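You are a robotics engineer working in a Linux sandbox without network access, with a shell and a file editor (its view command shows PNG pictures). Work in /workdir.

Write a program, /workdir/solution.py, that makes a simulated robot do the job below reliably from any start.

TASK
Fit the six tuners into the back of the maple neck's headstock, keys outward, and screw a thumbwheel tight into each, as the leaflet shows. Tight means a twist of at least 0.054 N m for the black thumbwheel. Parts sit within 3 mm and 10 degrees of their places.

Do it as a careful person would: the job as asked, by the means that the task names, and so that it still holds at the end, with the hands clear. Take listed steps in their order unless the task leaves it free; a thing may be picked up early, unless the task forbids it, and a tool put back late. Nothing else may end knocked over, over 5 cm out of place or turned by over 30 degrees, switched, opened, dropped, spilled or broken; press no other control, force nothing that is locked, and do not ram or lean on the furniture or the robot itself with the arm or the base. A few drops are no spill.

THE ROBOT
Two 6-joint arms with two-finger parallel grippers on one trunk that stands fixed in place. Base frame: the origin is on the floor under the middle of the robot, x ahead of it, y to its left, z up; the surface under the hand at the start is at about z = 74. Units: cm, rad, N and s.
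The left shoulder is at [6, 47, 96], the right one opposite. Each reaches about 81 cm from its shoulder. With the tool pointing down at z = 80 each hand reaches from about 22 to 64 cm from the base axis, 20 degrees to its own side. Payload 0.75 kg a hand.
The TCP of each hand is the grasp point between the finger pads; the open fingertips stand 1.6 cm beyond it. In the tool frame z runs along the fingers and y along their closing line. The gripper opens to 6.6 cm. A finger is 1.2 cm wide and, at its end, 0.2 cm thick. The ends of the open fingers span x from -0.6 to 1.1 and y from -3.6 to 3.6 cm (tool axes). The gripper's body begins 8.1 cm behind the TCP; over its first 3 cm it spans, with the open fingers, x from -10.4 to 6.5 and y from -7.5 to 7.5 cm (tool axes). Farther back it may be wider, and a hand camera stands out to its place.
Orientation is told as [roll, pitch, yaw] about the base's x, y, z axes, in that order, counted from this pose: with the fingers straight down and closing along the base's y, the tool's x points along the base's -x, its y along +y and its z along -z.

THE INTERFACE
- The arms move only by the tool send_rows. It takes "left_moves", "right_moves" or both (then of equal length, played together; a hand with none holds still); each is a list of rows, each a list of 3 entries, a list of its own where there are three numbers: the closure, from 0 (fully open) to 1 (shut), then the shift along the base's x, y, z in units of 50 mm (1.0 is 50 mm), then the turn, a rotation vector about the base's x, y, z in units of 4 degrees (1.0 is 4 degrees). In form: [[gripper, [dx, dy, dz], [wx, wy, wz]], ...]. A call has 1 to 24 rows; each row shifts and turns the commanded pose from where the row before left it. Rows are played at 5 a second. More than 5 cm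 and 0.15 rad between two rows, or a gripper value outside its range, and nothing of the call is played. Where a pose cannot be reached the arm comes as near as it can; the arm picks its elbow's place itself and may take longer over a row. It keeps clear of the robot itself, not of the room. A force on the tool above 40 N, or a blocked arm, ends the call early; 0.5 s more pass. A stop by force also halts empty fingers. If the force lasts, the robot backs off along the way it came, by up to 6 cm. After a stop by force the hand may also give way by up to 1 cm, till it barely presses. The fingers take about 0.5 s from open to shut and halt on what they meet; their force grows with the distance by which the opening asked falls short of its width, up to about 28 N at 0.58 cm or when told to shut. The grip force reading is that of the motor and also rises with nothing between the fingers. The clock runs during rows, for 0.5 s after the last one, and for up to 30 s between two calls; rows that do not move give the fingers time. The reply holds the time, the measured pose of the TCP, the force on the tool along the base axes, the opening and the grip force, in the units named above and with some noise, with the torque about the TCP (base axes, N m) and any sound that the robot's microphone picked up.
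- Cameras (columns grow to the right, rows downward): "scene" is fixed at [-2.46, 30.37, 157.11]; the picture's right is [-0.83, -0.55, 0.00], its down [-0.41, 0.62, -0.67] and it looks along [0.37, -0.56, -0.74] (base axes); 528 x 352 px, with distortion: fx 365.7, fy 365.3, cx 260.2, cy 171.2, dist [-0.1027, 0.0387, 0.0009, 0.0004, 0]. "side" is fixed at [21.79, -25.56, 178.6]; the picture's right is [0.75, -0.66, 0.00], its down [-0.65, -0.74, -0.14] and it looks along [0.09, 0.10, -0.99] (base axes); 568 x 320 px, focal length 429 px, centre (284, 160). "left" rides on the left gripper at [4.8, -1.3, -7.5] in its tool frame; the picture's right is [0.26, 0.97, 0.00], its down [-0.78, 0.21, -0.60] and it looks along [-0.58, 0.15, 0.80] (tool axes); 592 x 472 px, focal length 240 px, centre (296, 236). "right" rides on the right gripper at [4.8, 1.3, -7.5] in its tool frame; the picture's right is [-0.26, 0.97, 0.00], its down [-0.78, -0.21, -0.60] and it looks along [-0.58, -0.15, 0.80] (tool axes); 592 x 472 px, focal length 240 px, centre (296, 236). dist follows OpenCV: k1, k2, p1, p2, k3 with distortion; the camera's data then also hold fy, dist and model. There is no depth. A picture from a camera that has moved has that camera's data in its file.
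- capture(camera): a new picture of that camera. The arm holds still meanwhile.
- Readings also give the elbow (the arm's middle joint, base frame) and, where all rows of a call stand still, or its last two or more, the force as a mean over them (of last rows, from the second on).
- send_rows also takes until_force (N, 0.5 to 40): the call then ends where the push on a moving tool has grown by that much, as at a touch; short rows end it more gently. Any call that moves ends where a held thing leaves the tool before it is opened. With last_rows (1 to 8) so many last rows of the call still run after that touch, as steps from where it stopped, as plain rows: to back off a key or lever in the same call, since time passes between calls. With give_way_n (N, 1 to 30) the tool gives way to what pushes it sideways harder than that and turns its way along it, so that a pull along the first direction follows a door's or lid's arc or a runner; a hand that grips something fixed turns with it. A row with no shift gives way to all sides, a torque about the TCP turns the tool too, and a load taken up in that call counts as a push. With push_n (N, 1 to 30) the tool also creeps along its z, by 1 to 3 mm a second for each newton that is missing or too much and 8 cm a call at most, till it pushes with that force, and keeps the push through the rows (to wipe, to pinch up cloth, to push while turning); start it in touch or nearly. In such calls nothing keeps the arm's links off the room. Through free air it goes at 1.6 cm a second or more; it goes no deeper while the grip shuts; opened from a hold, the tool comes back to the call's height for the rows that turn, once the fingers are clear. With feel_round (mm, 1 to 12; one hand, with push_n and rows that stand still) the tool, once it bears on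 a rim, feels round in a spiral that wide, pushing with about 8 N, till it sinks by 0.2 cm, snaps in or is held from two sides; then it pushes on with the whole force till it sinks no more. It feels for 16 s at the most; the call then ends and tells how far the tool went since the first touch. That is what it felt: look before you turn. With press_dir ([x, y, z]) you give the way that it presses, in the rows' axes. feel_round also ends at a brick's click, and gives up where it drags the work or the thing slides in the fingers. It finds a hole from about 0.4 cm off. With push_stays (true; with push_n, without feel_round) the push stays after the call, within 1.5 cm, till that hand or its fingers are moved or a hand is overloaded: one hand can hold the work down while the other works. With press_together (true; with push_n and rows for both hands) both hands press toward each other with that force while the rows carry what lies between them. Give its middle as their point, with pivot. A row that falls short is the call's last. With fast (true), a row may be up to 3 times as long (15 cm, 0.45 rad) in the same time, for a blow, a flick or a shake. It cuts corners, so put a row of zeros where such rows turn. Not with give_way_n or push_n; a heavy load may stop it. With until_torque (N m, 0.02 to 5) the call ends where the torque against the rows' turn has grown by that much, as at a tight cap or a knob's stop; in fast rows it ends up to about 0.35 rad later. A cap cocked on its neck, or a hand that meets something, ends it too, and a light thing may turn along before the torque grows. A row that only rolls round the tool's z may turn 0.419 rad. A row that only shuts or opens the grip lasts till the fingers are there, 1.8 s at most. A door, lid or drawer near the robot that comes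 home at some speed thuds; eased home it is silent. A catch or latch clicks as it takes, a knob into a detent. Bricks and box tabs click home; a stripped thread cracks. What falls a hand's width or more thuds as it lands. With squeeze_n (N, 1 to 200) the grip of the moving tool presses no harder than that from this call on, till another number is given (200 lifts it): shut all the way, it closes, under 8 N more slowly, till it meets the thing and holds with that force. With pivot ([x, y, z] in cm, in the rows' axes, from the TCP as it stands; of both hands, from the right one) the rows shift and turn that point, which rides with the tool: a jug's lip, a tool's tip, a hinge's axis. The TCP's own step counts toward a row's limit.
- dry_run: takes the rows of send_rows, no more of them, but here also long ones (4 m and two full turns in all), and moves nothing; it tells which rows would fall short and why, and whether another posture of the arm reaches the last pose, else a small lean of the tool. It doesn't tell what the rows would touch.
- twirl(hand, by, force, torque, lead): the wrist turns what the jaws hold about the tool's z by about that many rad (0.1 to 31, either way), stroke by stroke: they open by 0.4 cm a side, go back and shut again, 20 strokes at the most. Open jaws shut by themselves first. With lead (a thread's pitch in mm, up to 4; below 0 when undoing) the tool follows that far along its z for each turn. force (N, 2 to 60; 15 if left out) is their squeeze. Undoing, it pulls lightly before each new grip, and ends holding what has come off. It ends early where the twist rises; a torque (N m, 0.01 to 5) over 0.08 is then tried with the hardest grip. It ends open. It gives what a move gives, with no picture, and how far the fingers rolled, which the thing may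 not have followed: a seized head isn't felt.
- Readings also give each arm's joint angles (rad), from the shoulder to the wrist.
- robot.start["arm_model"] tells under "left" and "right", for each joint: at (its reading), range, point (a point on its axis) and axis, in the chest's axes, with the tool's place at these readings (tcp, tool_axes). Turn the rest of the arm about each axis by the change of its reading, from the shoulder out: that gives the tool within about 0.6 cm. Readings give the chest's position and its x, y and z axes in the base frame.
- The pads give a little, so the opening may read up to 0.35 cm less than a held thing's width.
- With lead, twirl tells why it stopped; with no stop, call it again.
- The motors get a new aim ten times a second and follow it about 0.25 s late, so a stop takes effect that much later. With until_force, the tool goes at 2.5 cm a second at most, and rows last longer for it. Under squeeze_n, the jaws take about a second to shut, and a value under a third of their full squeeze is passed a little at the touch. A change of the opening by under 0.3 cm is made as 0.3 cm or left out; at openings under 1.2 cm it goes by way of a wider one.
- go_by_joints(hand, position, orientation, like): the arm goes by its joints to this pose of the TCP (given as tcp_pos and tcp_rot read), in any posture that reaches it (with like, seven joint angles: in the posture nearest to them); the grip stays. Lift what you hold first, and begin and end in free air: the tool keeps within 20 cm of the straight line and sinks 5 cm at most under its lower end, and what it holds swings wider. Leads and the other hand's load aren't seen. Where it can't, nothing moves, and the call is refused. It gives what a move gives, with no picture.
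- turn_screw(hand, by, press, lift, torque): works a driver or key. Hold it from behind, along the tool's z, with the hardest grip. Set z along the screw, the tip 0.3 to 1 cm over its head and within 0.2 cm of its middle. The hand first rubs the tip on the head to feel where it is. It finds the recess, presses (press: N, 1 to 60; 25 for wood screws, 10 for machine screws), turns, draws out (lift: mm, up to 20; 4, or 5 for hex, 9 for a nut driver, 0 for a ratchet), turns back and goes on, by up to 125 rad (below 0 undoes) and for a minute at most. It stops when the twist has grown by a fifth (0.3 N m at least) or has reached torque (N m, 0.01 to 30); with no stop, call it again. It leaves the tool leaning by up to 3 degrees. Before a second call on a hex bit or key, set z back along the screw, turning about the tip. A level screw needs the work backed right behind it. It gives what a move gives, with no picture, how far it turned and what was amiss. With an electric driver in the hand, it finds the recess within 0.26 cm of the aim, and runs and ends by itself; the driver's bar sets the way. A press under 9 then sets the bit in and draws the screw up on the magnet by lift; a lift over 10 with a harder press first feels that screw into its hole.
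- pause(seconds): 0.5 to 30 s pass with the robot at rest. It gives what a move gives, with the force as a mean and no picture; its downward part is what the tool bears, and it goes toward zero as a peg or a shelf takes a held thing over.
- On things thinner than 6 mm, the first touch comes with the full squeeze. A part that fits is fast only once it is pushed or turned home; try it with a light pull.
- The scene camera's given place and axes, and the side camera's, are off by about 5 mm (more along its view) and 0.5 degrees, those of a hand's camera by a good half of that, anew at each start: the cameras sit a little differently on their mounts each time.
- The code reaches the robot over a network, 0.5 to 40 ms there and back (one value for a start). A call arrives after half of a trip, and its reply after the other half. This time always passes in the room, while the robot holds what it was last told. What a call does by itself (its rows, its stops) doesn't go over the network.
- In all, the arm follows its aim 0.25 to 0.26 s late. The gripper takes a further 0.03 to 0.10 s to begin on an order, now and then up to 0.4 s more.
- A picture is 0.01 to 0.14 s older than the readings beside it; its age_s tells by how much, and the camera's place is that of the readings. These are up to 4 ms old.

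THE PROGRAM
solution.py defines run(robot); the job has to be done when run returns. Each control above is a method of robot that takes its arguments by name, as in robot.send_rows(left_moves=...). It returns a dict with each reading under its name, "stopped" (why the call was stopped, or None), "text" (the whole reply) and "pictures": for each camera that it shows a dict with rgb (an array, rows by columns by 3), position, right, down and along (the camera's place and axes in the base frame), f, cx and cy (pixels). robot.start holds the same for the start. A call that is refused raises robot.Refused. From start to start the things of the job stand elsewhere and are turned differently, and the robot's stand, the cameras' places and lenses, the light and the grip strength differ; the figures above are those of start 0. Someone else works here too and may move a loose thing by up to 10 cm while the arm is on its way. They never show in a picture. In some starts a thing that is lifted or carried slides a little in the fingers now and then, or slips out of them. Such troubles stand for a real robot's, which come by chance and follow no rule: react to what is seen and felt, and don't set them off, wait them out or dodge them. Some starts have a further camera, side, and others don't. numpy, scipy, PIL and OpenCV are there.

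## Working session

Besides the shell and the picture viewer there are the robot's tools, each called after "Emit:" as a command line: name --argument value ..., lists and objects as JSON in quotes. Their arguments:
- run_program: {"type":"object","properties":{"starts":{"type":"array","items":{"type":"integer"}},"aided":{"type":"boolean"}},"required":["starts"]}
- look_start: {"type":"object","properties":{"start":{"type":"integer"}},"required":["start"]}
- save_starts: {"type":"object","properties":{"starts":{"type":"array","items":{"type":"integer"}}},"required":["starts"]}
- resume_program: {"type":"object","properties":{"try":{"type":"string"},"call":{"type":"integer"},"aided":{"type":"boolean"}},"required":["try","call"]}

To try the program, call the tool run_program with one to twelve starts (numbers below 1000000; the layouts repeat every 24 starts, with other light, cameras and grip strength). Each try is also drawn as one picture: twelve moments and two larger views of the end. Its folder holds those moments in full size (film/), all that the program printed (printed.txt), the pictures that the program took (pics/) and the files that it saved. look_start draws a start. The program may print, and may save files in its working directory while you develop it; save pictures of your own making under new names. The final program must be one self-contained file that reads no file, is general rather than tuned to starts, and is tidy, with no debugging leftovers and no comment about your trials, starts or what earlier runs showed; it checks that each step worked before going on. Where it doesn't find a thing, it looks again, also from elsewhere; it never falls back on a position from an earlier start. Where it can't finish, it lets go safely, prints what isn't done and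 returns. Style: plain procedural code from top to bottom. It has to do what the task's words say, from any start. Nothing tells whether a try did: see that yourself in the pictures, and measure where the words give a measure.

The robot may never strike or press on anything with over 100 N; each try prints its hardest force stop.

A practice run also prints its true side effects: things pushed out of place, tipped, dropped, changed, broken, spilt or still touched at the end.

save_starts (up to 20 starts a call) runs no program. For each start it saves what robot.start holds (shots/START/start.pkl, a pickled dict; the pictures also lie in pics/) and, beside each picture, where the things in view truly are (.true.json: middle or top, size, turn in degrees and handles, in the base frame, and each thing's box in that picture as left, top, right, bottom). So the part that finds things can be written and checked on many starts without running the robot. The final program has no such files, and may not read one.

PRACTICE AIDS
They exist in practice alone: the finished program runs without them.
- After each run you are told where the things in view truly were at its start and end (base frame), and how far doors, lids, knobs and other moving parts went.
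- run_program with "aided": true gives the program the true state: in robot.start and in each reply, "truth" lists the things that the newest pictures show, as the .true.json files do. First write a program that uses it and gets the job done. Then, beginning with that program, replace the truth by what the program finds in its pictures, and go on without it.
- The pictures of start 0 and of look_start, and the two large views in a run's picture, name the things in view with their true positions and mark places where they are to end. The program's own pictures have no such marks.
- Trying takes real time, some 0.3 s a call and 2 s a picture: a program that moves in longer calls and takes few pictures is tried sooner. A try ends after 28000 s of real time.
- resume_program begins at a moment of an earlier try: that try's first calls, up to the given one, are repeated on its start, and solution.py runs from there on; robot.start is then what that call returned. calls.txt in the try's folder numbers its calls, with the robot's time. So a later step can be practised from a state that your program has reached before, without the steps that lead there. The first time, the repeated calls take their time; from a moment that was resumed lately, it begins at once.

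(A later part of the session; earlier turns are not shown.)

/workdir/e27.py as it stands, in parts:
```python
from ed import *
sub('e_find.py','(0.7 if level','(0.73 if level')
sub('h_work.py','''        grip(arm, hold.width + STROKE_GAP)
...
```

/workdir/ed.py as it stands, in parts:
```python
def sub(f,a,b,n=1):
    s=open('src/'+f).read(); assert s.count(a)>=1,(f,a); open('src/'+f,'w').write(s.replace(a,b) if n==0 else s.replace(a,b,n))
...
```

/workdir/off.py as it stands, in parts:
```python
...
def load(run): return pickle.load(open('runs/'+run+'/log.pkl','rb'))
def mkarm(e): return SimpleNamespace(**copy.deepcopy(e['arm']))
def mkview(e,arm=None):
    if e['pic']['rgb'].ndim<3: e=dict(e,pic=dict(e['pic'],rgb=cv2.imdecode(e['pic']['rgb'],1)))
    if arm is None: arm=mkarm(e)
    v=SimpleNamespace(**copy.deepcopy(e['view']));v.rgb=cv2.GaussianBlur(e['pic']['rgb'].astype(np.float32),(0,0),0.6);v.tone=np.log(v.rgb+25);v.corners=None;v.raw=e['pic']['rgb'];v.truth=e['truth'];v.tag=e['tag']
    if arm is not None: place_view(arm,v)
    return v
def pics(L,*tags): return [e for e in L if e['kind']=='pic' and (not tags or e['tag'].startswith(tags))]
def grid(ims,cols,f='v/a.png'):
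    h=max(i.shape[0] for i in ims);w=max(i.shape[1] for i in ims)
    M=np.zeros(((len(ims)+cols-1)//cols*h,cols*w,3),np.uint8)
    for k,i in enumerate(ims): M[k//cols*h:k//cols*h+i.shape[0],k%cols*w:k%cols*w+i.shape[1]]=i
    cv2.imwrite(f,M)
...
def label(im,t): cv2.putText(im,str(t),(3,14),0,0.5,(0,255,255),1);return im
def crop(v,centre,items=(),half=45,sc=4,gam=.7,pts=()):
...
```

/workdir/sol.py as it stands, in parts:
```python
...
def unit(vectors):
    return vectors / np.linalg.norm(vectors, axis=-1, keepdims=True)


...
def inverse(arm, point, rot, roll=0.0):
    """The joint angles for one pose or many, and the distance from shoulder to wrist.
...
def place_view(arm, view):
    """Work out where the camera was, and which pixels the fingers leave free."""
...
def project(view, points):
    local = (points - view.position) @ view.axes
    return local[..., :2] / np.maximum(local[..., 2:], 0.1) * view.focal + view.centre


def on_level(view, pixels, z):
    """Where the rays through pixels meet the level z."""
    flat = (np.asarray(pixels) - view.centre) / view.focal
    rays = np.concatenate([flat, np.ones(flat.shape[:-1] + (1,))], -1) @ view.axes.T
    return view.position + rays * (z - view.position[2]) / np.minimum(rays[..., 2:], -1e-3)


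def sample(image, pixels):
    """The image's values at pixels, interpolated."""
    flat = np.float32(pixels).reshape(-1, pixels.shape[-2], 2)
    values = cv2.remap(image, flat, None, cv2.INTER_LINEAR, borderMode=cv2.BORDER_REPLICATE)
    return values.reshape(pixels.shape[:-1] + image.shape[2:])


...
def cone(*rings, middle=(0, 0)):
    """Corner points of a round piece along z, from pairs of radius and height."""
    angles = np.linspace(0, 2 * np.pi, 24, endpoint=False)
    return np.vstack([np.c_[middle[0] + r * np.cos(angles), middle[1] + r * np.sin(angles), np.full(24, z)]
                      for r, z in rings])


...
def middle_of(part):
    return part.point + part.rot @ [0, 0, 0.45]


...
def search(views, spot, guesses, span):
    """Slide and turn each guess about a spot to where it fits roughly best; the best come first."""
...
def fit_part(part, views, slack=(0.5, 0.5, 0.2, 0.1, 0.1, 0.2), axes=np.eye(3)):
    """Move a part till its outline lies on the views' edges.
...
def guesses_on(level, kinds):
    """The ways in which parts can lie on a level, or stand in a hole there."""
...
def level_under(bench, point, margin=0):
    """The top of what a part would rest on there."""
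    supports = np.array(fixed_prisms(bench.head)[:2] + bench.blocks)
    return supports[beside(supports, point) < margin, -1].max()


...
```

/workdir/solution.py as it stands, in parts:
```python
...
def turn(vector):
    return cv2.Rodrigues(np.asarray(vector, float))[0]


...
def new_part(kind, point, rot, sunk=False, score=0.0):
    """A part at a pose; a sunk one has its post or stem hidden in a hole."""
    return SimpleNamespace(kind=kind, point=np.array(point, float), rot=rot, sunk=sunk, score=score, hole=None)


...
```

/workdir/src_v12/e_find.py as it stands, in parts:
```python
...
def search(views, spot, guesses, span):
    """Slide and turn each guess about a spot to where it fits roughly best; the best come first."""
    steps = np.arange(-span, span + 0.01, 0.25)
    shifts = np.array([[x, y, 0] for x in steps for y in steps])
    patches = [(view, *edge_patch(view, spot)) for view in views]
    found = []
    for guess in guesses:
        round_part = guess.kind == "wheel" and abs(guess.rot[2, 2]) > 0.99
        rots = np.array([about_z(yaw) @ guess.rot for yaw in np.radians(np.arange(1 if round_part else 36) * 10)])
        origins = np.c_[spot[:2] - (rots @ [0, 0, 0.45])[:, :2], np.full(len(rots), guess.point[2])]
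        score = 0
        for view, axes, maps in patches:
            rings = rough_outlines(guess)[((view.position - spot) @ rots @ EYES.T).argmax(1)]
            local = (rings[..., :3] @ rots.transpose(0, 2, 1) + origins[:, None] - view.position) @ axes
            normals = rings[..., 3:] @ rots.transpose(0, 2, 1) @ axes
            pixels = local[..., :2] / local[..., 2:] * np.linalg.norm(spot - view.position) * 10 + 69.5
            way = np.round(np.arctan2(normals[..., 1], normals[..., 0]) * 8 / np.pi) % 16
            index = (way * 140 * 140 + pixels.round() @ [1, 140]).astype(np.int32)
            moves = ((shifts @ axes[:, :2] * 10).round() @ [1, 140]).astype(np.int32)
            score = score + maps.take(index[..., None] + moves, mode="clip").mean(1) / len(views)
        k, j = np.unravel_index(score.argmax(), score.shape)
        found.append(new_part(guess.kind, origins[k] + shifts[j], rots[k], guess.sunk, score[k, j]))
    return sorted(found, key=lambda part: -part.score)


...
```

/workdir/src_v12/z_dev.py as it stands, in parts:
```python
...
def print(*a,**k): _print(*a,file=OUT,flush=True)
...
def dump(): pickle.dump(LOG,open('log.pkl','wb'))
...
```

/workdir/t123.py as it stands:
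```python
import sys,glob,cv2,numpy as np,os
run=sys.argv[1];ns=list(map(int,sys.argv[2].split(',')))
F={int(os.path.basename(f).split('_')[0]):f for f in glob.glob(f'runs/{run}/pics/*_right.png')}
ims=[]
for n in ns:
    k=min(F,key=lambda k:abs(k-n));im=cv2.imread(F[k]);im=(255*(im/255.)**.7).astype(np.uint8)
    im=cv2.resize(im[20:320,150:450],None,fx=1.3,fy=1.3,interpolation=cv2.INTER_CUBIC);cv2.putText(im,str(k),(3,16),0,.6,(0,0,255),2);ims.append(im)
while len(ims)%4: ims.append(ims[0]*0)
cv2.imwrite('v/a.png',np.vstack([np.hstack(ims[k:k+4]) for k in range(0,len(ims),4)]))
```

```bash
cd /workdir; ls runs/064_start453/pics | grep right.png | awk -F_ '$1>1180 && $1<1300 {printf "%s ",$1}'; echo; python3 - <<'E'
import glob,os
F=sorted(int(os.path.basename(f).split('_')[0]) for f in glob.glob('runs/064_start453/pics/*_right.png'))
F=[f for f in F if 1180<f<1299][-12:]
os.system('python3 t123.py 064_start453 '+','.join(map(str,F)))
E
```

```text
1181 1183 1185 1187 1189 1201 1203 1205 1207 1209 1211 1213 1215 1217 1219 1221 1223 1225 1227 1229 1231 1233 1235 1237 1239 1241 1243 1245 1247 1249 1256 1258 1266 1270 1282 1298 
```

View /workdir/v/a.png

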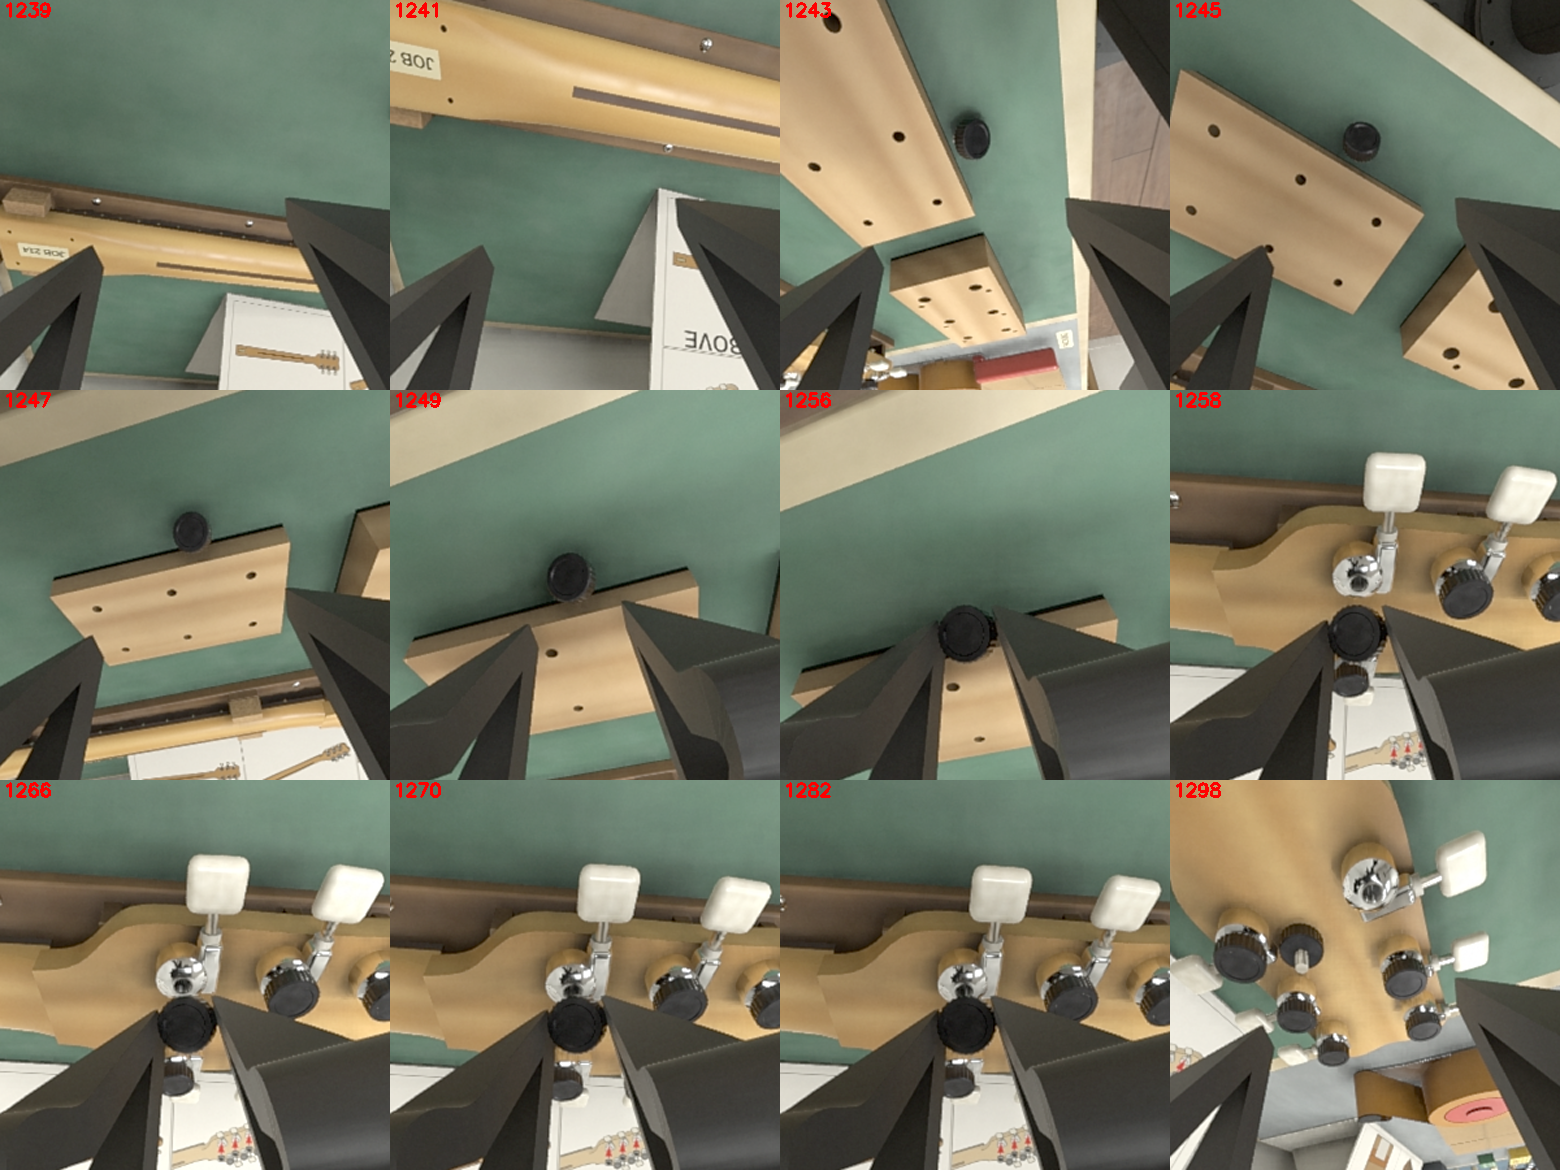

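```bash
cd /workdir; cat runs/064_start453/pics/1256_right.json; echo; grep -n "" runs/064_start453/calls.txt | sed -n '1174,1216p' | cut -d: -f2 | tr '\n' ';'; cat > t125.py <<'E'
from off import *
import json
L=load('065_start453');e=[e for e in L if e['kind']=='mark' and e['n']==1132][0]
arm=mkarm(e);B=e['bench']
def view(n,opening=6.6):
    j=json.load(open(f'runs/064_start453/pics/{n}_right.json'));j=j.get('camera',j) if isinstance(j.get('camera'),dict) else j
    A=Rotation.from_matrix(np.transpose([j['right'],j['down'],j['along']])).as_matrix()
    rot=A@arm.given_mount[1].T;p=np.array(j['position'])-rot@arm.given_mount[0]
    q=inverse(arm,p,rot)[0]
    raw=cv2.imread(f'runs/064_start453/pics/{n}_right.png')[:,:,::-1]
    rgb=cv2.GaussianBlur(raw.astype(np.float32),(0,0),.6)
    v=SimpleNamespace(rgb=rgb,raw=raw,tone=np.log(rgb+25),corners=None,q=q,opening=opening,focal=j['f'],centre=np.array([j['cx'],j['cy']])-.5)
    place_view(arm,v);return v
def pd(p): return f"{p.kind}{'*' if p.sunk else ''} {p.point} axis{p.rot[:,2]} s{p.score:.2f}"
if __name__=='__main__':
    V=[view(n) for n in (1243,1245,1247)]
    spot=on_level(V[1],np.array([(1362-1170)/1.3+150,140/1.3+20]),74.9);print(spot,level_under(B,spot,.2))
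    for lv in (74,75.6):
        for g in search(V,spot,guesses_on(lv,['wheel']),1.25): print(lv,pd(g),'->',pd(fit_part(g,V)))
    for n in (1249,1256,1258,1266,1270,1282):
        v=view(n,1.8);print(n,v.point,'z',v.rot[:,2],'y',v.rot[:,1])
E
python3 t125.py
```

```text
{"position": [25.09, -21.91, 83.87], "right": [0.3144, 0.9479, 0.0519], "down": [0.6414, -0.2525, 0.7245], "along": [0.6998, -0.1945, -0.6873], "f": 240.2, "cx": 296.0, "cy": 236.0, "age_s": 0.036}
1174 2410.0 s capture;1175 2418.0 s send_rows;1176 2418.1 s capture;1177 2421.0 s send_rows;1178 2421.0 s capture;1179 2424.1 s send_rows;1180 2424.2 s capture;1181 2428.4 s send_rows;1182 2428.4 s capture;1183 2430.6 s send_rows;1184 2432.3 s send_rows;1185 2433.2 s send_rows;1186 2434.2 s send_rows;1187 2435.7 s send_rows;1188 2437.4 s send_rows;1189 2437.4 s capture;1190 2442.3 s send_rows;1191 2442.4 s capture;1192 2443.9 s send_rows;1193 2444.8 s send_rows;1194 2445.8 s send_rows;1195 2446.7 s send_rows;1196 2447.6 s send_rows;1197 2449.8 s send_rows;1198 2451.3 s send_rows;1199 2451.3 s capture;1200 2452.7 s send_rows;1201 2454.5 s send_rows;1202 2456.0 s send_rows;1203 2456.1 s capture;1204 2457.4 s send_rows;1205 2458.3 s send_rows;1206 2459.2 s send_rows;1207 2460.2 s send_rows;1208 2461.1 s send_rows;1209 2462.0 s send_rows;1210 2462.9 s send_rows;1211 2463.8 s send_rows;1212 2464.8 s send_rows;1213 2467.0 s send_rows;1214 2468.5 s send_rows;1215 2468.5 s capture;1216 2469.9 s send_rows;[ 31.284 -22.849  74.9  ] 74.0
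74 wheel [ 31.606 -22.732  74.664] axis[-0.714 -0.26   0.65 ] s0.54 -> wheel [ 31.637 -22.757  74.706] axis[-0.704 -0.274  0.655] s0.80
74 wheel [ 31.284 -22.849  74.8  ] axis[0. 0. 1.] s0.50 -> wheel [ 31.308 -22.886  74.598] axis[-0.007 -0.007  1.   ] s0.74
74 wheel [ 31.534 -22.849  74.8  ] axis[-0.  0. -1.] s0.48 -> wheel [ 31.384 -22.863  75.224] axis[ 0.011  0.    -1.   ] s0.60
74 wheel [ 31.477 -22.771  74.93 ] axis[-0.985 -0.174  0.   ] s0.39 -> wheel [ 31.565 -22.877  75.041] axis[-0.971 -0.221  0.091] s0.55
75.6 wheel [ 31.284 -23.099  76.4  ] axis[-0.  0. -1.] s0.33 -> wheel [ 31.268 -22.913  76.274] axis[ 0.04   0.009 -0.999] s0.46
75.6 wheel* [ 31.284 -23.099  75.6  ] axis[0. 0. 1.] s0.32 -> wheel* [ 31.273 -22.921  75.458] axis[-0.017 -0.007  1.   ] s0.45
75.6 wheel [ 30.942 -23.099  76.264] axis[ 0.76 -0.    0.65] s0.32 -> wheel [ 30.869 -23.028  76.377] axis[ 0.765 -0.013  0.644] s0.41
75.6 wheel [ 30.956 -24.542  76.53 ] axis[0.174 0.985 0.   ] s0.30 -> wheel [ 30.915 -24.537  76.596] axis[ 0.066  0.998 -0.004] s0.36
75.6 wheel [ 31.284 -23.099  76.4  ] axis[0. 0. 1.] s0.26 -> wheel [ 31.4   -23.     76.501] axis[-0.004  0.001  1.   ] s0.31
1249 [ 31.476 -22.78   78.059] z [ 0.199 -0.004 -0.98 ] y [0.029 1.    0.002]
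1256 [ 31.231 -23.221  76.101] z [ 0.203  0.    -0.979] y [0.032 0.999 0.007]
1258 [52.226 -8.725 82.293] z [ 0.246  0.088 -0.965] y [-0.335  0.942  0.   ]
1266 [52.125 -8.462 81.778] z [ 0.25   0.089 -0.964] y [-0.332  0.943  0.001]
1270 [51.883 -8.482 81.698] z [ 0.243  0.091 -0.966] y [-0.344  0.939  0.002]
1282 [51.839 -8.537 81.842] z [ 0.251  0.093 -0.963] y [-0.337  0.941  0.003]
```

```bash
cd /workdir; cat > t126.py <<'E'
from off import *
import glob
from multiprocessing import Pool
def one(run):
    try: L=load(run)
    except Exception: return []
    M=[e for e in L if e['kind']=='mark']
    if not M: return []
    d=M[0]['d'];P=pics(L,'inspect');R=[];k=0
    while k+2<len(P):
        G=P[k:k+3]
        if G[2]['n']-G[0]['n']>9: k+=1;continue
        k+=3
        V=[mkview(x) for x in G]
        A=sum(np.eye(3)-np.outer(r,r) for r in [v.axes@unit(np.array([0,-.45,1])) for v in V])
        b=sum((np.eye(3)-np.outer(r,r))@v.position for v in V for r in [v.axes@unit(np.array([0,-.45,1]))])
        aim=np.linalg.solve(A,b)
        T=[t for t in G[1]['truth'] if t['name'].startswith(('black','treble','bass'))]
        if not T: continue
        t=min(T,key=lambda t:np.linalg.norm(np.array(t['centre'])+d-aim))
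        if not t['name'].startswith('black') or np.linalg.norm((np.array(t['centre'])+d-aim)[:2])>2: continue
        B=G[0]['bench'];c=[p for p in B.loose if p.kind=='wheel']
        if not c: continue
        part=min(c,key=lambda p:np.linalg.norm(middle_of(p)-aim));spot=middle_of(part)
        if np.linalg.norm((spot-aim)[:2])>1.5: continue
        lv=level_under(B,spot,.2)
        F=[(g,fit_part(g,V)) for g in search(V,spot,guesses_on(lv,['wheel']),1.25)]
        R.append(dict(run=run,n=G[2]['n'],lv=lv,tz=t['centre'][2],tilt=t['tilt'],F=[(int(round(np.degrees(np.arccos(np.clip(g.rot[2,2],-1,1))))),g.sunk,round(float(f.score),2),round(float(f.point[2]-g.point[2]),2)) for g,f in F],spot=spot))
    return R
if __name__=='__main__':
    runs=[r.split('/')[1] for r in sorted(glob.glob('runs/04[0-9]*/log.pkl')+glob.glob('runs/05[0-9]*/log.pkl')+glob.glob('runs/06*/log.pkl'))]
    R=sum(Pool(2).map(one,runs,1),[]);pickle.dump(R,open('wi.pkl','wb'));print(len(runs),len(R))
E
time python3 t126.py; python3 - <<'E'
import pickle,numpy as np,collections
R=pickle.load(open('wi.pkl','rb'))
def bel(f): return f[2]+.04*(f[0]<5)
print(collections.Counter((r['lv'],int(round(r['tilt']/10)*10)) for r in R))
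for r in R:
    F=sorted(r['F'],key=bel,reverse=True);r['m']=bel(F[0])-bel(F[1]);r['F']=F
print('wrong');[print(r['run'],r['n'],r['lv'],r['tz'],r['tilt'],r['F'][:3]) for r in R if abs(r['F'][0][0]-r['tilt'])>20]
print('margins',np.percentile([r['m'] for r in R],[1,2,5,10,25,50]))
for r in sorted(R,key=lambda r:r['m'])[:16]: print(r['run'],r['n'],r['lv'],r['tz'],r['tilt'],round(r['m'],2),r['F'][:3])
print('dz upright on mat',np.percentile([r['F'][0][3] for r in R if r['lv']==74 and r['tilt']<10] or [0],[0,5,50,95,100]))
E
```

```text
75 375
Counter({(np.float64(74.0), 0): 306, (np.float64(74.0), 50): 28, (np.float64(74.0), 90): 20, (np.float64(74.0), 180): 12, (np.float64(74.0), 10): 4, (np.float64(75.6), 10): 3, (np.float64(75.6), 90): 1, (np.float64(78.6), 180): 1})
wrong
065_start453 1155 75.6 74.9 90 [(49, False, 0.45, 0.04), (0, True, 0.38, 0.01), (180, False, 0.39, 0.09)]
066_start453 1278 78.6 79.5 180 [(0, True, 0.86, -0.07), (180, False, 0.85, 0.02), (49, False, 0.68, -0.38)]
margins [0.01   0.0248 0.04   0.06   0.07   0.09  ]
040_start146 520 74.0 74.7 48 0.01 [(49, False, 0.61, -0.08), (180, False, 0.6, 0.04), (0, False, 0.55, -0.2)]
045_start183 1288 74.0 74.7 47 0.01 [(49, False, 0.65, -0.07), (0, False, 0.6, -0.25), (180, False, 0.57, -0.01)]
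045_start183 1330 74.0 74.7 47 0.01 [(49, False, 0.64, -0.05), (180, False, 0.63, -0.06), (0, False, 0.59, -0.25)]
049_start204 504 74.0 74.8 0 0.01 [(0, False, 0.73, -0.06), (49, False, 0.76, 0.07), (90, False, 0.48, 0.02)]
049_start204 889 74.0 74.8 0 0.01 [(0, False, 0.72, -0.15), (49, False, 0.75, 0.05), (90, False, 0.54, -0.05)]
049_start204 1233 74.0 74.9 90 0.01 [(90, False, 0.65, -0.11), (49, False, 0.64, -0.02), (0, False, 0.48, -0.19)]
047_start194 392 74.0 74.7 47 0.02 [(49, False, 0.61, -0.02), (180, False, 0.59, -0.03), (0, False, 0.49, -0.19)]
047_start196 267 74.0 74.8 0 0.02 [(0, False, 0.86, -0.14), (49, False, 0.88, 0.06), (180, False, 0.77, 0.62)]
047_start191 433 74.0 74.8 0 0.03 [(0, False, 0.9, -0.04), (49, False, 0.91, 0.19), (90, False, 0.53, -0.19)]
047_start191 748 74.0 74.8 0 0.03 [(0, False, 0.9, -0.1), (49, False, 0.91, 0.12), (180, False, 0.8, 0.69)]
047_start194 590 74.0 74.7 48 0.03 [(49, False, 0.6, -0.07), (180, False, 0.57, -0.0), (0, False, 0.49, -0.21)]
049_start209 790 74.0 74.8 0 0.03 [(0, False, 0.91, -0.08), (49, False, 0.92, 0.16), (180, False, 0.81, 0.71)]
065_start453 1155 75.6 74.9 90 0.03 [(49, False, 0.45, 0.04), (0, True, 0.38, 0.01), (180, False, 0.39, 0.09)]
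047_start189 1111 75.6 75.5 6 0.04 [(0, True, 0.85, -0.11), (180, False, 0.85, -0.03), (49, False, 0.76, -0.57)]
047_start197 838 74.0 74.8 0 0.04 [(0, False, 0.85, 0.05), (49, False, 0.85, 0.31), (90, False, 0.49, 0.07)]
047_start197 989 74.0 74.8 0 0.04 [(0, False, 0.83, -0.03), (49, False, 0.83, 0.23), (180, False, 0.44, 0.06)]
dz upright on mat [-0.22   -0.1255 -0.04    0.0555  0.7   ]
real	0m31.284s
user	0m58.452s
sys	0m2.074s
```

```bash
cd /workdir; sed -i "s/spot=spot))/spot=spot,fits=[f for g,f in F],V=[small(v,spot) for v in V]))/" t126.py; python3 - <<'E'
s=open('t126.py').read()
s=s.replace("def one(run):","""def small(v,spot):
    c=np.clip(project(v,spot).round().astype(int)-60,0,None);w=SimpleNamespace(position=v.position,axes=v.axes,focal=v.focal,centre=v.centre-c,corners=None)
    for k in('rgb','tone','free'): setattr(w,k,np.ascontiguousarray(getattr(v,k)[c[1]:c[1]+120,c[0]:c[0]+120]))
    return w
def one(run):""");open('t126.py','w').write(s)
E
python3 t126.py; cat > t127.py <<'E'
from off import *
R=pickle.load(open('wi.pkl','rb'))
def best(r):
    return min(zip(r['F'],r['fits']),key=lambda x:abs(x[0][0]-r['tilt'])-x[0][2])[1]
A=np.radians(np.arange(0,360,2.));S=[];ims=[]
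for r in R[::4]:
    w=best(r)
    for v in r['V']:
        n=np.c_[np.cos(A),np.sin(A),0*A]
        f=(n@w.rot.T)@unit(v.position-w.point)>.3
        if f.sum()<30: continue
        t=np.mean([sample(v.tone,project(v,w.point+(n*.92+[0,0,z])@w.rot.T)).mean(1) for z in(.35,.45,.55)],0)
        t=t[f]-t[f].mean();S.append([abs((t*np.exp(1j*N*A[f])).mean()) for N in range(8,50)])
print(dict(zip(range(8,50),np.round(np.median(S,0)*1000,1).tolist())))
for r in R[::32]:
    ims+= [cv2.resize((255*(np.clip(v.rgb[35:85,35:85,::-1],0,255)/255)**.5).astype(np.uint8),None,fx=3.4,fy=3.4,interpolation=cv2.INTER_CUBIC) for v in r['V']]
grid(ims,9)
E
python3 t127.py
```

```text
75 375
{8: 18.1, 9: 12.6, 10: 15.2, 11: 11.9, 12: 9.5, 13: 12.3, 14: 10.7, 15: 8.6, 16: 10.0, 17: 9.2, 18: 6.8, 19: 9.6, 20: 8.9, 21: 7.9, 22: 8.4, 23: 9.2, 24: 12.2, 25: 15.6, 26: 12.7, 27: 6.5, 28: 7.1, 29: 8.8, 30: 7.8, 31: 7.1, 32: 5.3, 33: 3.9, 34: 4.5, 35: 4.3, 36: 2.7, 37: 3.7, 38: 4.0, 39: 2.9, 40: 3.3, 41: 3.3, 42: 2.6, 43: 3.4, 44: 3.4, 45: 2.5, 46: 3.1, 47: 3.1, 48: 2.5, 49: 3.0}
```

View /workdir/v/a.png

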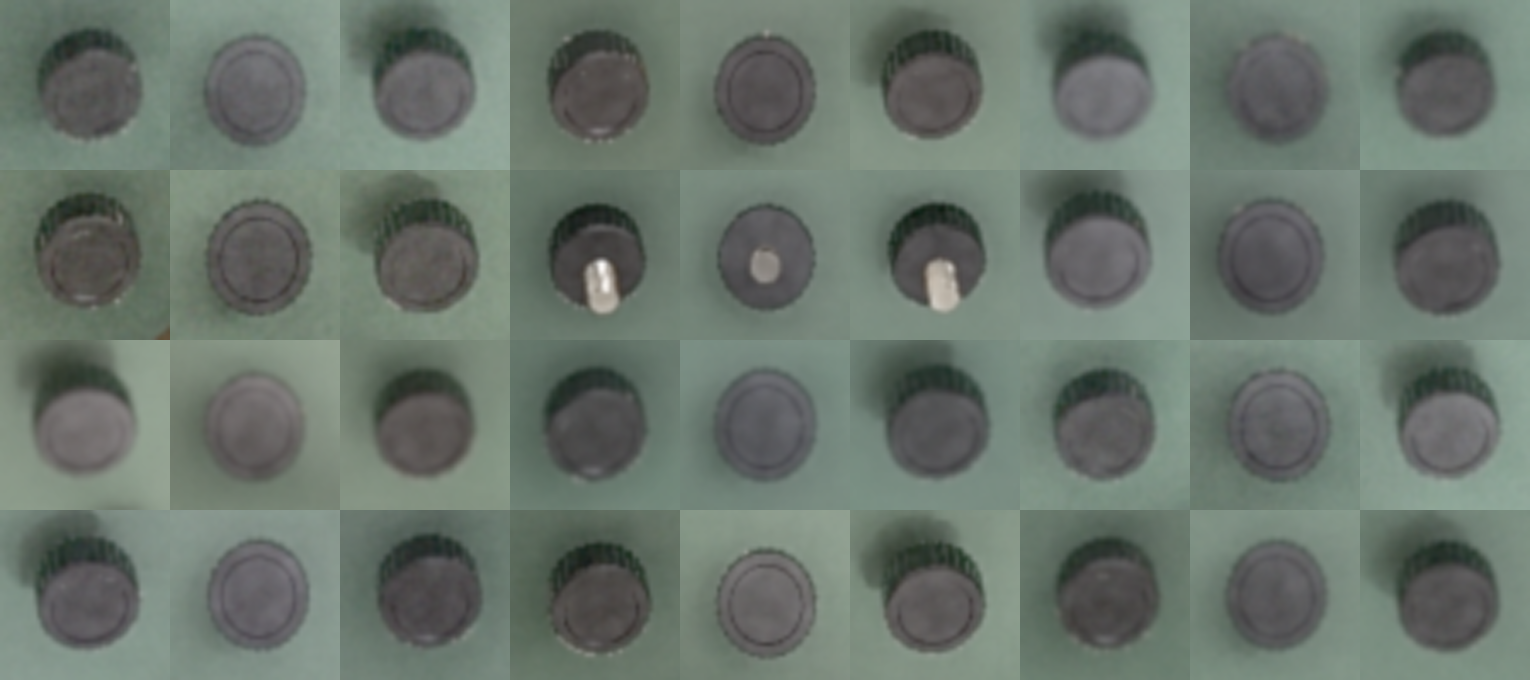

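```bash
cd /workdir; cat > t128.py <<'E'
from off import *
import t125
R=pickle.load(open('wi.pkl','rb'))
V=[t125.view(n) for n in (1243,1245,1247)];spot=np.array([31.284,-22.849,74.9])
F=[(g,fit_part(g,V)) for g in search(V,spot,guesses_on(74,['wheel']),1.25)]
R.append(dict(run='453',n=0,lv=74,tz=0,tilt=49,V=V,fits=[f for g,f in F],F=[(int(round(np.degrees(np.arccos(np.clip(g.rot[2,2],-1,1))))),g.sunk,round(float(f.score),2),0) for g,f in F]))
def uneven(w,views):
    U=[]
    for v in views:
        facing=w.rot[:,2]@unit(v.position-w.point)
        if facing>.4:
            t=sample(v.tone,project(v,w.point+cone((.2,.8),(.45,.8),(.7,.8))@w.rot.T))
            U.append(np.linalg.norm(t-np.median(t,0),axis=1).mean())
    return U
if __name__=='__main__':
    import collections
    D=collections.defaultdict(list)
    for r in R:
        if max(f[2] for f in r['F'])<.55: continue
        tt=min((0,49,90,180),key=lambda a:abs(a-r['tilt']));top=max(f[2] for f in r['F'])
        for f,w in zip(r['F'],r['fits']):
            u=uneven(w,r['V'])
            if u and f[2]>top-.12 and (f[1] or r['lv']==74 or f[0]): D[tt,f[0]].append((np.mean(u),np.max(u),r['run'],r['n']))
    for k in sorted(D): print(k,len(D[k]),np.percentile([x[0] for x in D[k]],[0,5,25,50,75,95,100]),np.percentile([x[1] for x in D[k]],[0,5,25,50,75,95,100]))
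    r=R[-1];print([(f,np.round(uneven(w,r['V']),3)) for f,w in zip(r['F'],r['fits'])])
E
python3 t128.py
```

```text
(0, 0) 313 [0.067 0.074 0.083 0.094 0.104 0.122 0.148] [0.071 0.081 0.095 0.109 0.124 0.158 0.2  ]
(0, 49) 304 [0.092 0.114 0.125 0.136 0.157 0.181 0.212] [0.115 0.136 0.149 0.164 0.197 0.254 0.316]
(49, 0) 9 [0.138 0.146 0.207 0.227 0.232 0.292 0.304] [0.151 0.172 0.288 0.305 0.432 0.46  0.477]
(49, 49) 29 [0.074 0.089 0.105 0.117 0.173 0.226 0.24 ] [0.077 0.09  0.112 0.12  0.207 0.335 0.375]
(90, 49) 2 [0.316 0.316 0.317 0.318 0.319 0.32  0.32 ] [0.377 0.378 0.381 0.384 0.388 0.391 0.391]
(90, 90) 8 [0.105 0.107 0.111 0.124 0.138 0.152 0.153] [0.105 0.107 0.111 0.124 0.138 0.152 0.153]
(180, 0) 1 [0.769 0.769 0.769 0.769 0.769 0.769 0.769] [0.887 0.887 0.887 0.887 0.887 0.887 0.887]
(180, 49) 3 [0.413 0.417 0.431 0.45  0.452 0.454 0.454] [0.505 0.512 0.541 0.577 0.608 0.632 0.638]
[((49, False, 0.8, 0), array([0.118, 0.104, 0.066], dtype=float32)), ((0, False, 0.75, 0), array([0.151, 0.15 , 0.112], dtype=float32)), ((180, False, 0.61, 0), array([], dtype=float64)), ((90, False, 0.55, 0), array([0.068], dtype=float32))]
```

```bash
cd /workdir; cat > t129.py <<'E'
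from t128 import *
def un(w,views,rings,fac,default):
    U=[]
    for v in views:
        if w.rot[:,2]@unit(v.position-w.point)>fac:
            t=sample(v.tone,project(v,w.point+cone(*[(r,.8) for r in rings])@w.rot.T))
            U.append(np.linalg.norm(t-np.median(t,0),axis=1).mean())
    return np.mean(U) if U else default
S=[r for r in R if max(f[2] for f in r['F'])>.55]
for rings in ((.2,.45,.7),(.15,.35,.55),(.3,.55),(.55,),(.15,.55,.8),(.55,.78),(.15,.4,.6)):
  for fac in (.5,):
    for r in S: r['u']=np.array([un(w,r['V'],rings,fac,np.nan) for w in r['fits']])
    right=[]
    for r in S:
        tt=min((0,49,90,180),key=lambda a:abs(a-r['tilt']));r['ok']=np.array([f[0]==tt for f in r['F']]);r['b']=np.array([f[2]+.04*(f[0]==0) for f in r['F']])
        right.append(r['u'][np.argmax(r['b']+r['ok'])])
    d=np.nanmedian(right)
    print(rings,fac,'typical',round(d,3))
    for lam in (0,.5,1,2):
        M=[]
        for r in S:
            s=r['b']-lam*np.where(np.isnan(r['u']),d,r['u']);M.append(s[r['ok']].max()-s[~r['ok']].max())
        M=np.array(M);T=np.array([r['tilt'] for r in S])
        print('   ',lam,'upright',np.sort(M[T<20])[:4],'tilted',np.sort(M[(T>20)&(T<70)])[:4],'side',np.sort(M[(T>70)&(T<120)])[:3],'up',np.sort(M[T>120])[:3],'453',M[-1].round(3))
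E
python3 t129.py
```

```text
(0.2, 0.45, 0.7) 0.5 typical 0.096
    0 upright [0.01 0.01 0.02 0.03] tilted [0.01 0.01 0.01 0.01] side [0.01 0.06 0.14] up [-0.05  0.04  0.1 ] 453 0.01
    0.5 upright [0.027 0.04  0.042 0.042] tilted [-0.055 -0.049 -0.018 -0.016] side [0.105 0.155 0.24 ] up [0.219 0.259 0.274] 453 0.031
    1 upright [0.04  0.043 0.044 0.059] tilted [-0.12  -0.108 -0.062 -0.061] side [0.15  0.23  0.234] up [0.394 0.398 0.403] 453 0.052
    2 upright [0.039 0.046 0.069 0.077] tilted [-0.25  -0.225 -0.198 -0.182] side [0.15  0.218 0.23 ] up [0.531 0.596 0.628] 453 0.093
(0.15, 0.35, 0.55) 0.5 typical 0.072
    0 upright [0.01 0.01 0.02 0.03] tilted [0.01 0.01 0.01 0.01] side [0.01 0.06 0.14] up [-0.05  0.04  0.1 ] 453 0.01
    0.5 upright [0.017 0.031 0.032 0.035] tilted [-0.062 -0.046 -0.037 -0.023] side [0.097 0.155 0.24 ] up [0.203 0.249 0.262] 453 0.024
    1 upright [0.025 0.031 0.038 0.041] tilted [-0.134 -0.102 -0.096 -0.094] side [0.15 0.23 0.24] up [0.353 0.364 0.367] 453 0.038
    2 upright [0.022 0.036 0.04  0.05 ] tilted [-0.278 -0.242 -0.225 -0.216] side [0.15 0.23 0.24] up [0.497 0.498 0.559] 453 0.065
(0.3, 0.55) 0.5 typical 0.074
    0 upright [0.01 0.01 0.02 0.03] tilted [0.01 0.01 0.01 0.01] side [0.01 0.06 0.14] up [-0.05  0.04  0.1 ] 453 0.01
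    0.5 upright [0.029 0.031 0.037 0.04 ] tilted [-0.065 -0.05  -0.018 -0.01 ] side [0.102 0.153 0.24 ] up [0.216 0.233 0.279] 453 0.03
    1 upright [0.021 0.034 0.047 0.053] tilted [-0.14  -0.11  -0.071 -0.058] side [0.15 0.23 0.24] up [0.396 0.417 0.425] 453 0.049
    2 upright [0.002 0.029 0.056 0.077] tilted [-0.291 -0.229 -0.221 -0.196] side [0.15  0.23  0.234] up [0.525 0.583 0.611] 453 0.089
(0.55,) 0.5 typical 0.078
    0 upright [0.01 0.01 0.02 0.03] tilted [0.01 0.01 0.01 0.01] side [0.01 0.06 0.14] up [-0.05  0.04  0.1 ] 453 0.01
    0.5 upright [0.024 0.039 0.044 0.051] tilted [-0.086 -0.063 -0.032 -0.028] side [0.117 0.172 0.232] up [0.128 0.243 0.279] 453 0.043
    1 upright [0.009 0.038 0.052 0.077] tilted [-0.183 -0.136 -0.118 -0.101] side [0.15  0.213 0.23 ] up [0.306 0.447 0.459] 453 0.077
    2 upright [-0.023  0.036  0.05   0.055] tilted [-0.375 -0.327 -0.281 -0.281] side [0.15  0.176 0.23 ] up [0.602 0.751 0.785] 453 0.144
(0.15, 0.55, 0.8) 0.5 typical 0.092
    0 upright [0.01 0.01 0.02 0.03] tilted [0.01 0.01 0.01 0.01] side [0.01 0.06 0.14] up [-0.05  0.04  0.1 ] 453 0.01
    0.5 upright [0.024 0.026 0.038 0.045] tilted [-0.074 -0.067 -0.048 -0.047] side [0.115 0.164 0.228] up [0.201 0.258 0.265] 453 0.036
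    1 upright [0.009 0.037 0.04  0.042] tilted [-0.158 -0.144 -0.124 -0.123] side [0.15  0.207 0.23 ] up [0.362 0.398 0.409] 453 0.062
    2 upright [-0.022  0.03   0.034  0.075] tilted [-0.325 -0.311 -0.297 -0.296] side [0.15  0.163 0.196] up [0.585 0.612 0.682] 453 0.114
(0.55, 0.78) 0.5 typical 0.099
    0 upright [0.01 0.01 0.02 0.03] tilted [0.01 0.01 0.01 0.01] side [0.01 0.06 0.14] up [-0.05  0.04  0.1 ] 453 0.01
    0.5 upright [0.017 0.037 0.046 0.049] tilted [-0.102 -0.07  -0.038 -0.031] side [0.135 0.184 0.21 ] up [0.088 0.237 0.273] 453 0.055
    1 upright [-0.005  0.034  0.048  0.081] tilted [-0.213 -0.149 -0.128 -0.113] side [0.15  0.171 0.23 ] up [0.227 0.434 0.447] 453 0.1
    2 upright [-0.05   0.029  0.047  0.051] tilted [-0.436 -0.336 -0.315 -0.309] side [0.091 0.15  0.155] up [0.503 0.737 0.759] 453 0.172
(0.15, 0.4, 0.6) 0.5 typical 0.078
    0 upright [0.01 0.01 0.02 0.03] tilted [0.01 0.01 0.01 0.01] side [0.01 0.06 0.14] up [-0.05  0.04  0.1 ] 453 0.01
    0.5 upright [0.021 0.034 0.036 0.039] tilted [-0.065 -0.049 -0.039 -0.026] side [0.101 0.156 0.233] up [0.204 0.252 0.264] 453 0.024
    1 upright [0.029 0.033 0.041 0.056] tilted [-0.141 -0.108 -0.099 -0.098] side [0.15 0.23 0.24] up [0.368 0.371 0.372] 453 0.038
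    2 upright [0.018 0.042 0.055 0.061] tilted [-0.291 -0.249 -0.244 -0.237] side [0.15  0.23  0.237] up [0.534 0.535 0.583] 453 0.067
```

```bash
cd /workdir; cat > t130.py <<'E'
from t128 import *
ims=[]
for r in R:
    if 30<r['tilt']<70:
        k=[i for i,f in enumerate(r['F']) if f[0]==49][0];w=r['fits'][k];u=uneven(w,r['V'])
        print(r['run'],r['n'],r['tilt'],r['F'][k],np.round(u,2),w.rot[:,2],w.point)
        if r['F'][k][2]<.72 and len(ims)<27:
            for v in r['V']:
                v.raw=np.clip(v.rgb,0,255);im=crop(v,middle_of(w),[w.point+cone((.85,.8))@w.rot.T],25,3,.5);ims.append(label(im,r['run'][:3]+' '+str(r['n'])))
grid(ims,9)
E
python3 t130.py
```

```text
040_start146 389 47 (49, False, 0.86, -0.02) [0.16 0.09] [0.616 0.309 0.724] [ 53.039 -39.868  74.643]
040_start146 426 47 (49, False, 0.87, 0.04) [0.12] [0.684 0.102 0.723] [ 53.556 -39.887  74.706]
040_start146 520 48 (49, False, 0.61, -0.08) [0.25 0.26 0.13] [-0.77  -0.055  0.636] [ 53.783 -39.889  74.586]
040_start146 1751 48 (49, False, 0.87, 0.05) [0.12] [0.682 0.163 0.713] [ 53.22  -39.961  74.713]
045_start183 1288 47 (49, False, 0.65, -0.07) [0.21 0.1  0.37] [-0.532 -0.554  0.641] [ 31.701 -18.304  74.593]
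045_start183 1330 47 (49, False, 0.64, -0.05) [0.37 0.09 0.21] [-0.598 -0.491  0.634] [ 31.725 -18.363  74.612]
045_start183 1374 47 (49, False, 0.81, -0.07) [0.08 0.07] [-0.25   0.691  0.678] [ 31.567 -18.791  74.593]
047_start189 1133 48 (49, False, 0.79, -0.04) [0.14 0.09 0.07] [-0.751  0.023  0.659] [ 31.709 -22.375  74.624]
047_start194 392 47 (49, False, 0.61, -0.02) [0.17 0.25 0.1 ] [-0.787 -0.033  0.616] [ 47.758 -39.762  74.646]
047_start194 462 48 (49, False, 0.81, -0.01) [0.1] [0.431 0.565 0.704] [ 45.634 -14.269  74.658]
047_start194 555 48 (49, False, 0.78, -0.06) [0.19 0.08] [0.726 0.012 0.688] [40.865 -3.525 74.606]
047_start194 590 48 (49, False, 0.6, -0.07) [0.19 0.21 0.17] [-0.657 -0.465  0.594] [ 45.848 -14.112  74.594]
047_start194 2058 47 (49, False, 0.84, 0.0) [0.11] [0.684 0.162 0.711] [ 47.163 -39.818  74.665]
047_start194 2332 48 (49, False, 0.84, -0.05) [0.08] [0.574 0.416 0.705] [ 45.321 -14.479  74.619]
047_start199 332 47 (49, False, 0.85, -0.07) [0.12] [0.457 0.523 0.72 ] [ 40.457 -16.093  74.593]
049_start206 1138 48 (49, False, 0.67, -0.04) [0.11 0.1 ] [0.195 0.694 0.694] [ 41.015 -19.802  74.628]
049_start207 1082 47 (49, False, 0.84, -0.03) [0.1 0.1] [0.147 0.703 0.696] [ 44.974 -18.362  74.636]
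053_start242 319 47 (49, False, 0.67, -0.02) [0.22 0.26 0.14] [-0.8   -0.032  0.599] [ 47.742 -39.777  74.647]
053_start247 321 48 (49, False, 0.83, -0.04) [0.11] [0.426 0.564 0.707] [ 40.623 -16.209  74.628]
053_start266 349 47 (49, False, 0.86, 0.01) [0.12] [0.68  0.138 0.72 ] [ 47.141 -39.968  74.674]
053_start266 379 47 (49, False, 0.85, 0.01) [0.11] [0.675 0.173 0.717] [ 47.064 -39.916  74.67 ]
053_start271 348 48 (49, False, 0.82, -0.07) [0.1] [0.455 0.533 0.714] [ 40.504 -16.014  74.594]
053_start290 446 47 (49, False, 0.64, -0.04) [0.2  0.28 0.11] [-0.801 -0.013  0.599] [ 47.716 -39.956  74.627]
053_start290 513 48 (49, False, 0.85, -0.08) [0.12] [0.411 0.577 0.706] [ 45.712 -14.357  74.584]
053_start290 534 48 (49, False, 0.67, -0.03) [0.25 0.21 0.26] [-0.621 -0.507  0.597] [ 46.207 -14.157  74.637]
053_start290 558 48 (49, False, 0.84, -0.04) [0.12 0.1 ] [ 0.421 -0.596  0.684] [ 45.767 -13.747  74.62 ]
053_start290 580 48 (49, False, 0.85, -0.04) [0.14] [0.554 0.438 0.708] [ 45.778 -14.623  74.623]
053_start290 602 48 (49, False, 0.86, -0.06) [0.11] [0.512 0.464 0.723] [ 45.578 -14.64   74.603]
453 0 49 (49, False, 0.8, 0) [0.12 0.1  0.07] [-0.703 -0.275  0.656] [ 31.637 -22.756  74.705]
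```

View /workdir/v/a.png

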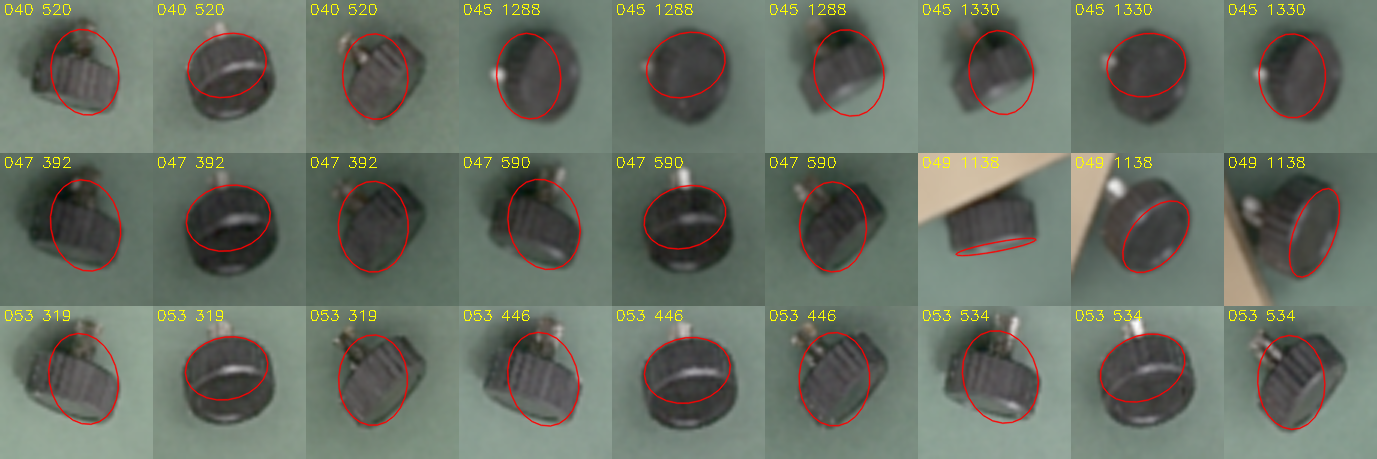

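```bash
cd /workdir; cp -r src src_v12b 2>/dev/null; python3 - <<'E'
from ed import *
sub('e_find.py','''        k, j = np.unravel_index(score.argmax(), score.shape)
        found.append(new_part(guess.kind, origins[k] + shifts[j], rots[k], guess.sunk, score[k, j]))
''','''        # A tipped thumbwheel looks much the same from behind, so it is kept once for each third of a turn.
        for some in np.split(np.arange(len(rots)), 3 if guess.kind == "wheel" and not round_part else 1):
            k = some[score[some].max(1).argmax()]
            found.append(new_part(guess.kind, origins[k] + shifts[score[k].argmax()], rots[k], guess.sunk,
                                  score[k].max()))
''')
E
./b.sh x3; cp final_v12.py solution.py; python3 t126.py; cat > t131.py <<'E'
from t128 import *
for r in R:
    if 30<r['tilt']<70:
        K=[i for i,f in enumerate(r['F']) if f[0]==49]
        print(r['run'],r['n'],[(i,r['F'][i][2],int(np.degrees(np.arctan2(*r['fits'][i].rot[1::-1,2])))) for i in K],max(f[2] for f in r['F'] if f[0]!=49))
rs=np.arange(.1,1.0,.04);P=[]
for r in R:
    if r['tilt']<5:
        w=[w for f,w in zip(r['F'],r['fits']) if f[0]==0][0];v=r['V'][1]
        p=np.array([sample(v.tone,project(v,w.point+cone((x,.8))@w.rot.T)).mean() for x in rs]);P.append(p-p[:8].mean())
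print(dict(zip(rs.round(2).tolist(),np.median(P,0).round(3).tolist())))
print('rank of best',np.bincount([int(np.argmax([f[2]+.04*(f[0]==0) for f in r['F']])) for r in R]))
E
python3 t131.py
```

```text
75 375
040_start146 389 [(0, 0.86, 26), (2, 0.66, -167), (3, 0.6, 177)] 0.61
040_start146 426 [(0, 0.87, 8), (2, 0.63, -178), (3, 0.63, 178)] 0.59
040_start146 520 [(0, 0.61, -175), (1, 0.84, 15), (3, 0.57, 174)] 0.6
040_start146 1751 [(0, 0.87, 13), (2, 0.62, -177), (3, 0.6, 175)] 0.6
045_start183 1288 [(0, 0.65, -133), (1, 0.8, 110), (4, 0.52, -66)] 0.6
045_start183 1330 [(0, 0.64, -140), (1, 0.82, 110), (4, 0.46, -52)] 0.63
045_start183 1374 [(1, 0.81, 109), (2, 0.66, -139), (4, 0.5, -64)] 0.58
047_start189 1133 [(0, 0.79, 178), (2, 0.76, 169), (4, 0.58, -48)] 0.69
047_start194 392 [(0, 0.61, -177), (2, 0.82, 12), (3, 0.54, 166)] 0.59
047_start194 462 [(0, 0.81, 52), (1, 0.82, 50), (3, 0.62, -136)] 0.57
047_start194 555 [(1, 0.78, 0), (2, 0.6, -156), (3, 0.61, -179)] 0.57
047_start194 590 [(0, 0.6, -144), (2, 0.83, 37), (3, 0.49, 173)] 0.57
047_start194 2058 [(1, 0.84, 13), (2, 0.64, -177), (3, 0.6, 174)] 0.58
047_start194 2332 [(1, 0.84, 35), (2, 0.6, -142), (3, 0.48, 170)] 0.56
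047_start199 332 [(0, 0.85, 48), (1, 0.86, 49), (3, 0.67, -137)] 0.6
049_start206 1138 [(0, 0.67, 74), (1, 0.53, -149), (3, 0.65, 67)] 0.52
049_start207 1082 [(0, 0.84, 78), (1, 0.69, -120), (4, 0.8, 73)] 0.57
053_start242 319 [(1, 0.67, -177), (2, 0.85, 7), (3, 0.6, 171)] 0.62
053_start247 321 [(1, 0.83, 52), (2, 0.86, 49), (3, 0.66, -136)] 0.58
053_start266 349 [(1, 0.86, 11), (2, 0.63, -177), (3, 0.57, 172)] 0.61
053_start266 379 [(0, 0.85, 14), (2, 0.64, -175), (3, 0.6, 173)] 0.59
053_start271 348 [(1, 0.82, 49), (2, 0.81, 51), (3, 0.65, -135)] 0.6
053_start290 446 [(1, 0.64, -179), (2, 0.63, 176), (3, 0.85, 6)] 0.59
053_start290 513 [(0, 0.85, 54), (1, 0.85, 53), (3, 0.64, -137)] 0.58
053_start290 534 [(0, 0.67, -140), (2, 0.87, 42), (3, 0.54, 167)] 0.58
053_start290 558 [(0, 0.84, -54), (1, 0.68, -156), (3, 0.66, 166)] 0.68
053_start290 580 [(1, 0.85, 38), (2, 0.63, -144), (3, 0.53, 173)] 0.59
053_start290 602 [(0, 0.86, 42), (2, 0.84, 45), (3, 0.64, -144)] 0.62
453 0 [(0, 0.8, -158), (1, 0.72, -177), (4, 0.59, -46)] 0.75
{0.1: -0.02800000086426735, 0.14: -0.023000000044703484, 0.18: -0.014000000432133675, 0.22: -0.004000000189989805, 0.26: 0.006000000052154064, 0.3: 0.014999999664723873, 0.34: 0.02199999988079071, 0.38: 0.026000000536441803, 0.42: 0.029999999329447746, 0.46: 0.032999999821186066, 0.5: 0.03700000047683716, 0.54: 0.03799999877810478, 0.58: 0.02199999988079071, 0.62: -0.026000000536441803, 0.66: -0.07400000095367432, 0.7: -0.05700000002980232, 0.74: 0.006000000052154064, 0.78: 0.0430000014603138, 0.82: 0.041999999433755875, 0.86: 0.027000000700354576, 0.9: 0.04899999871850014, 0.94: 0.12800000607967377, 0.98: 0.23399999737739563}
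rank of best [255  90  27   4]
```

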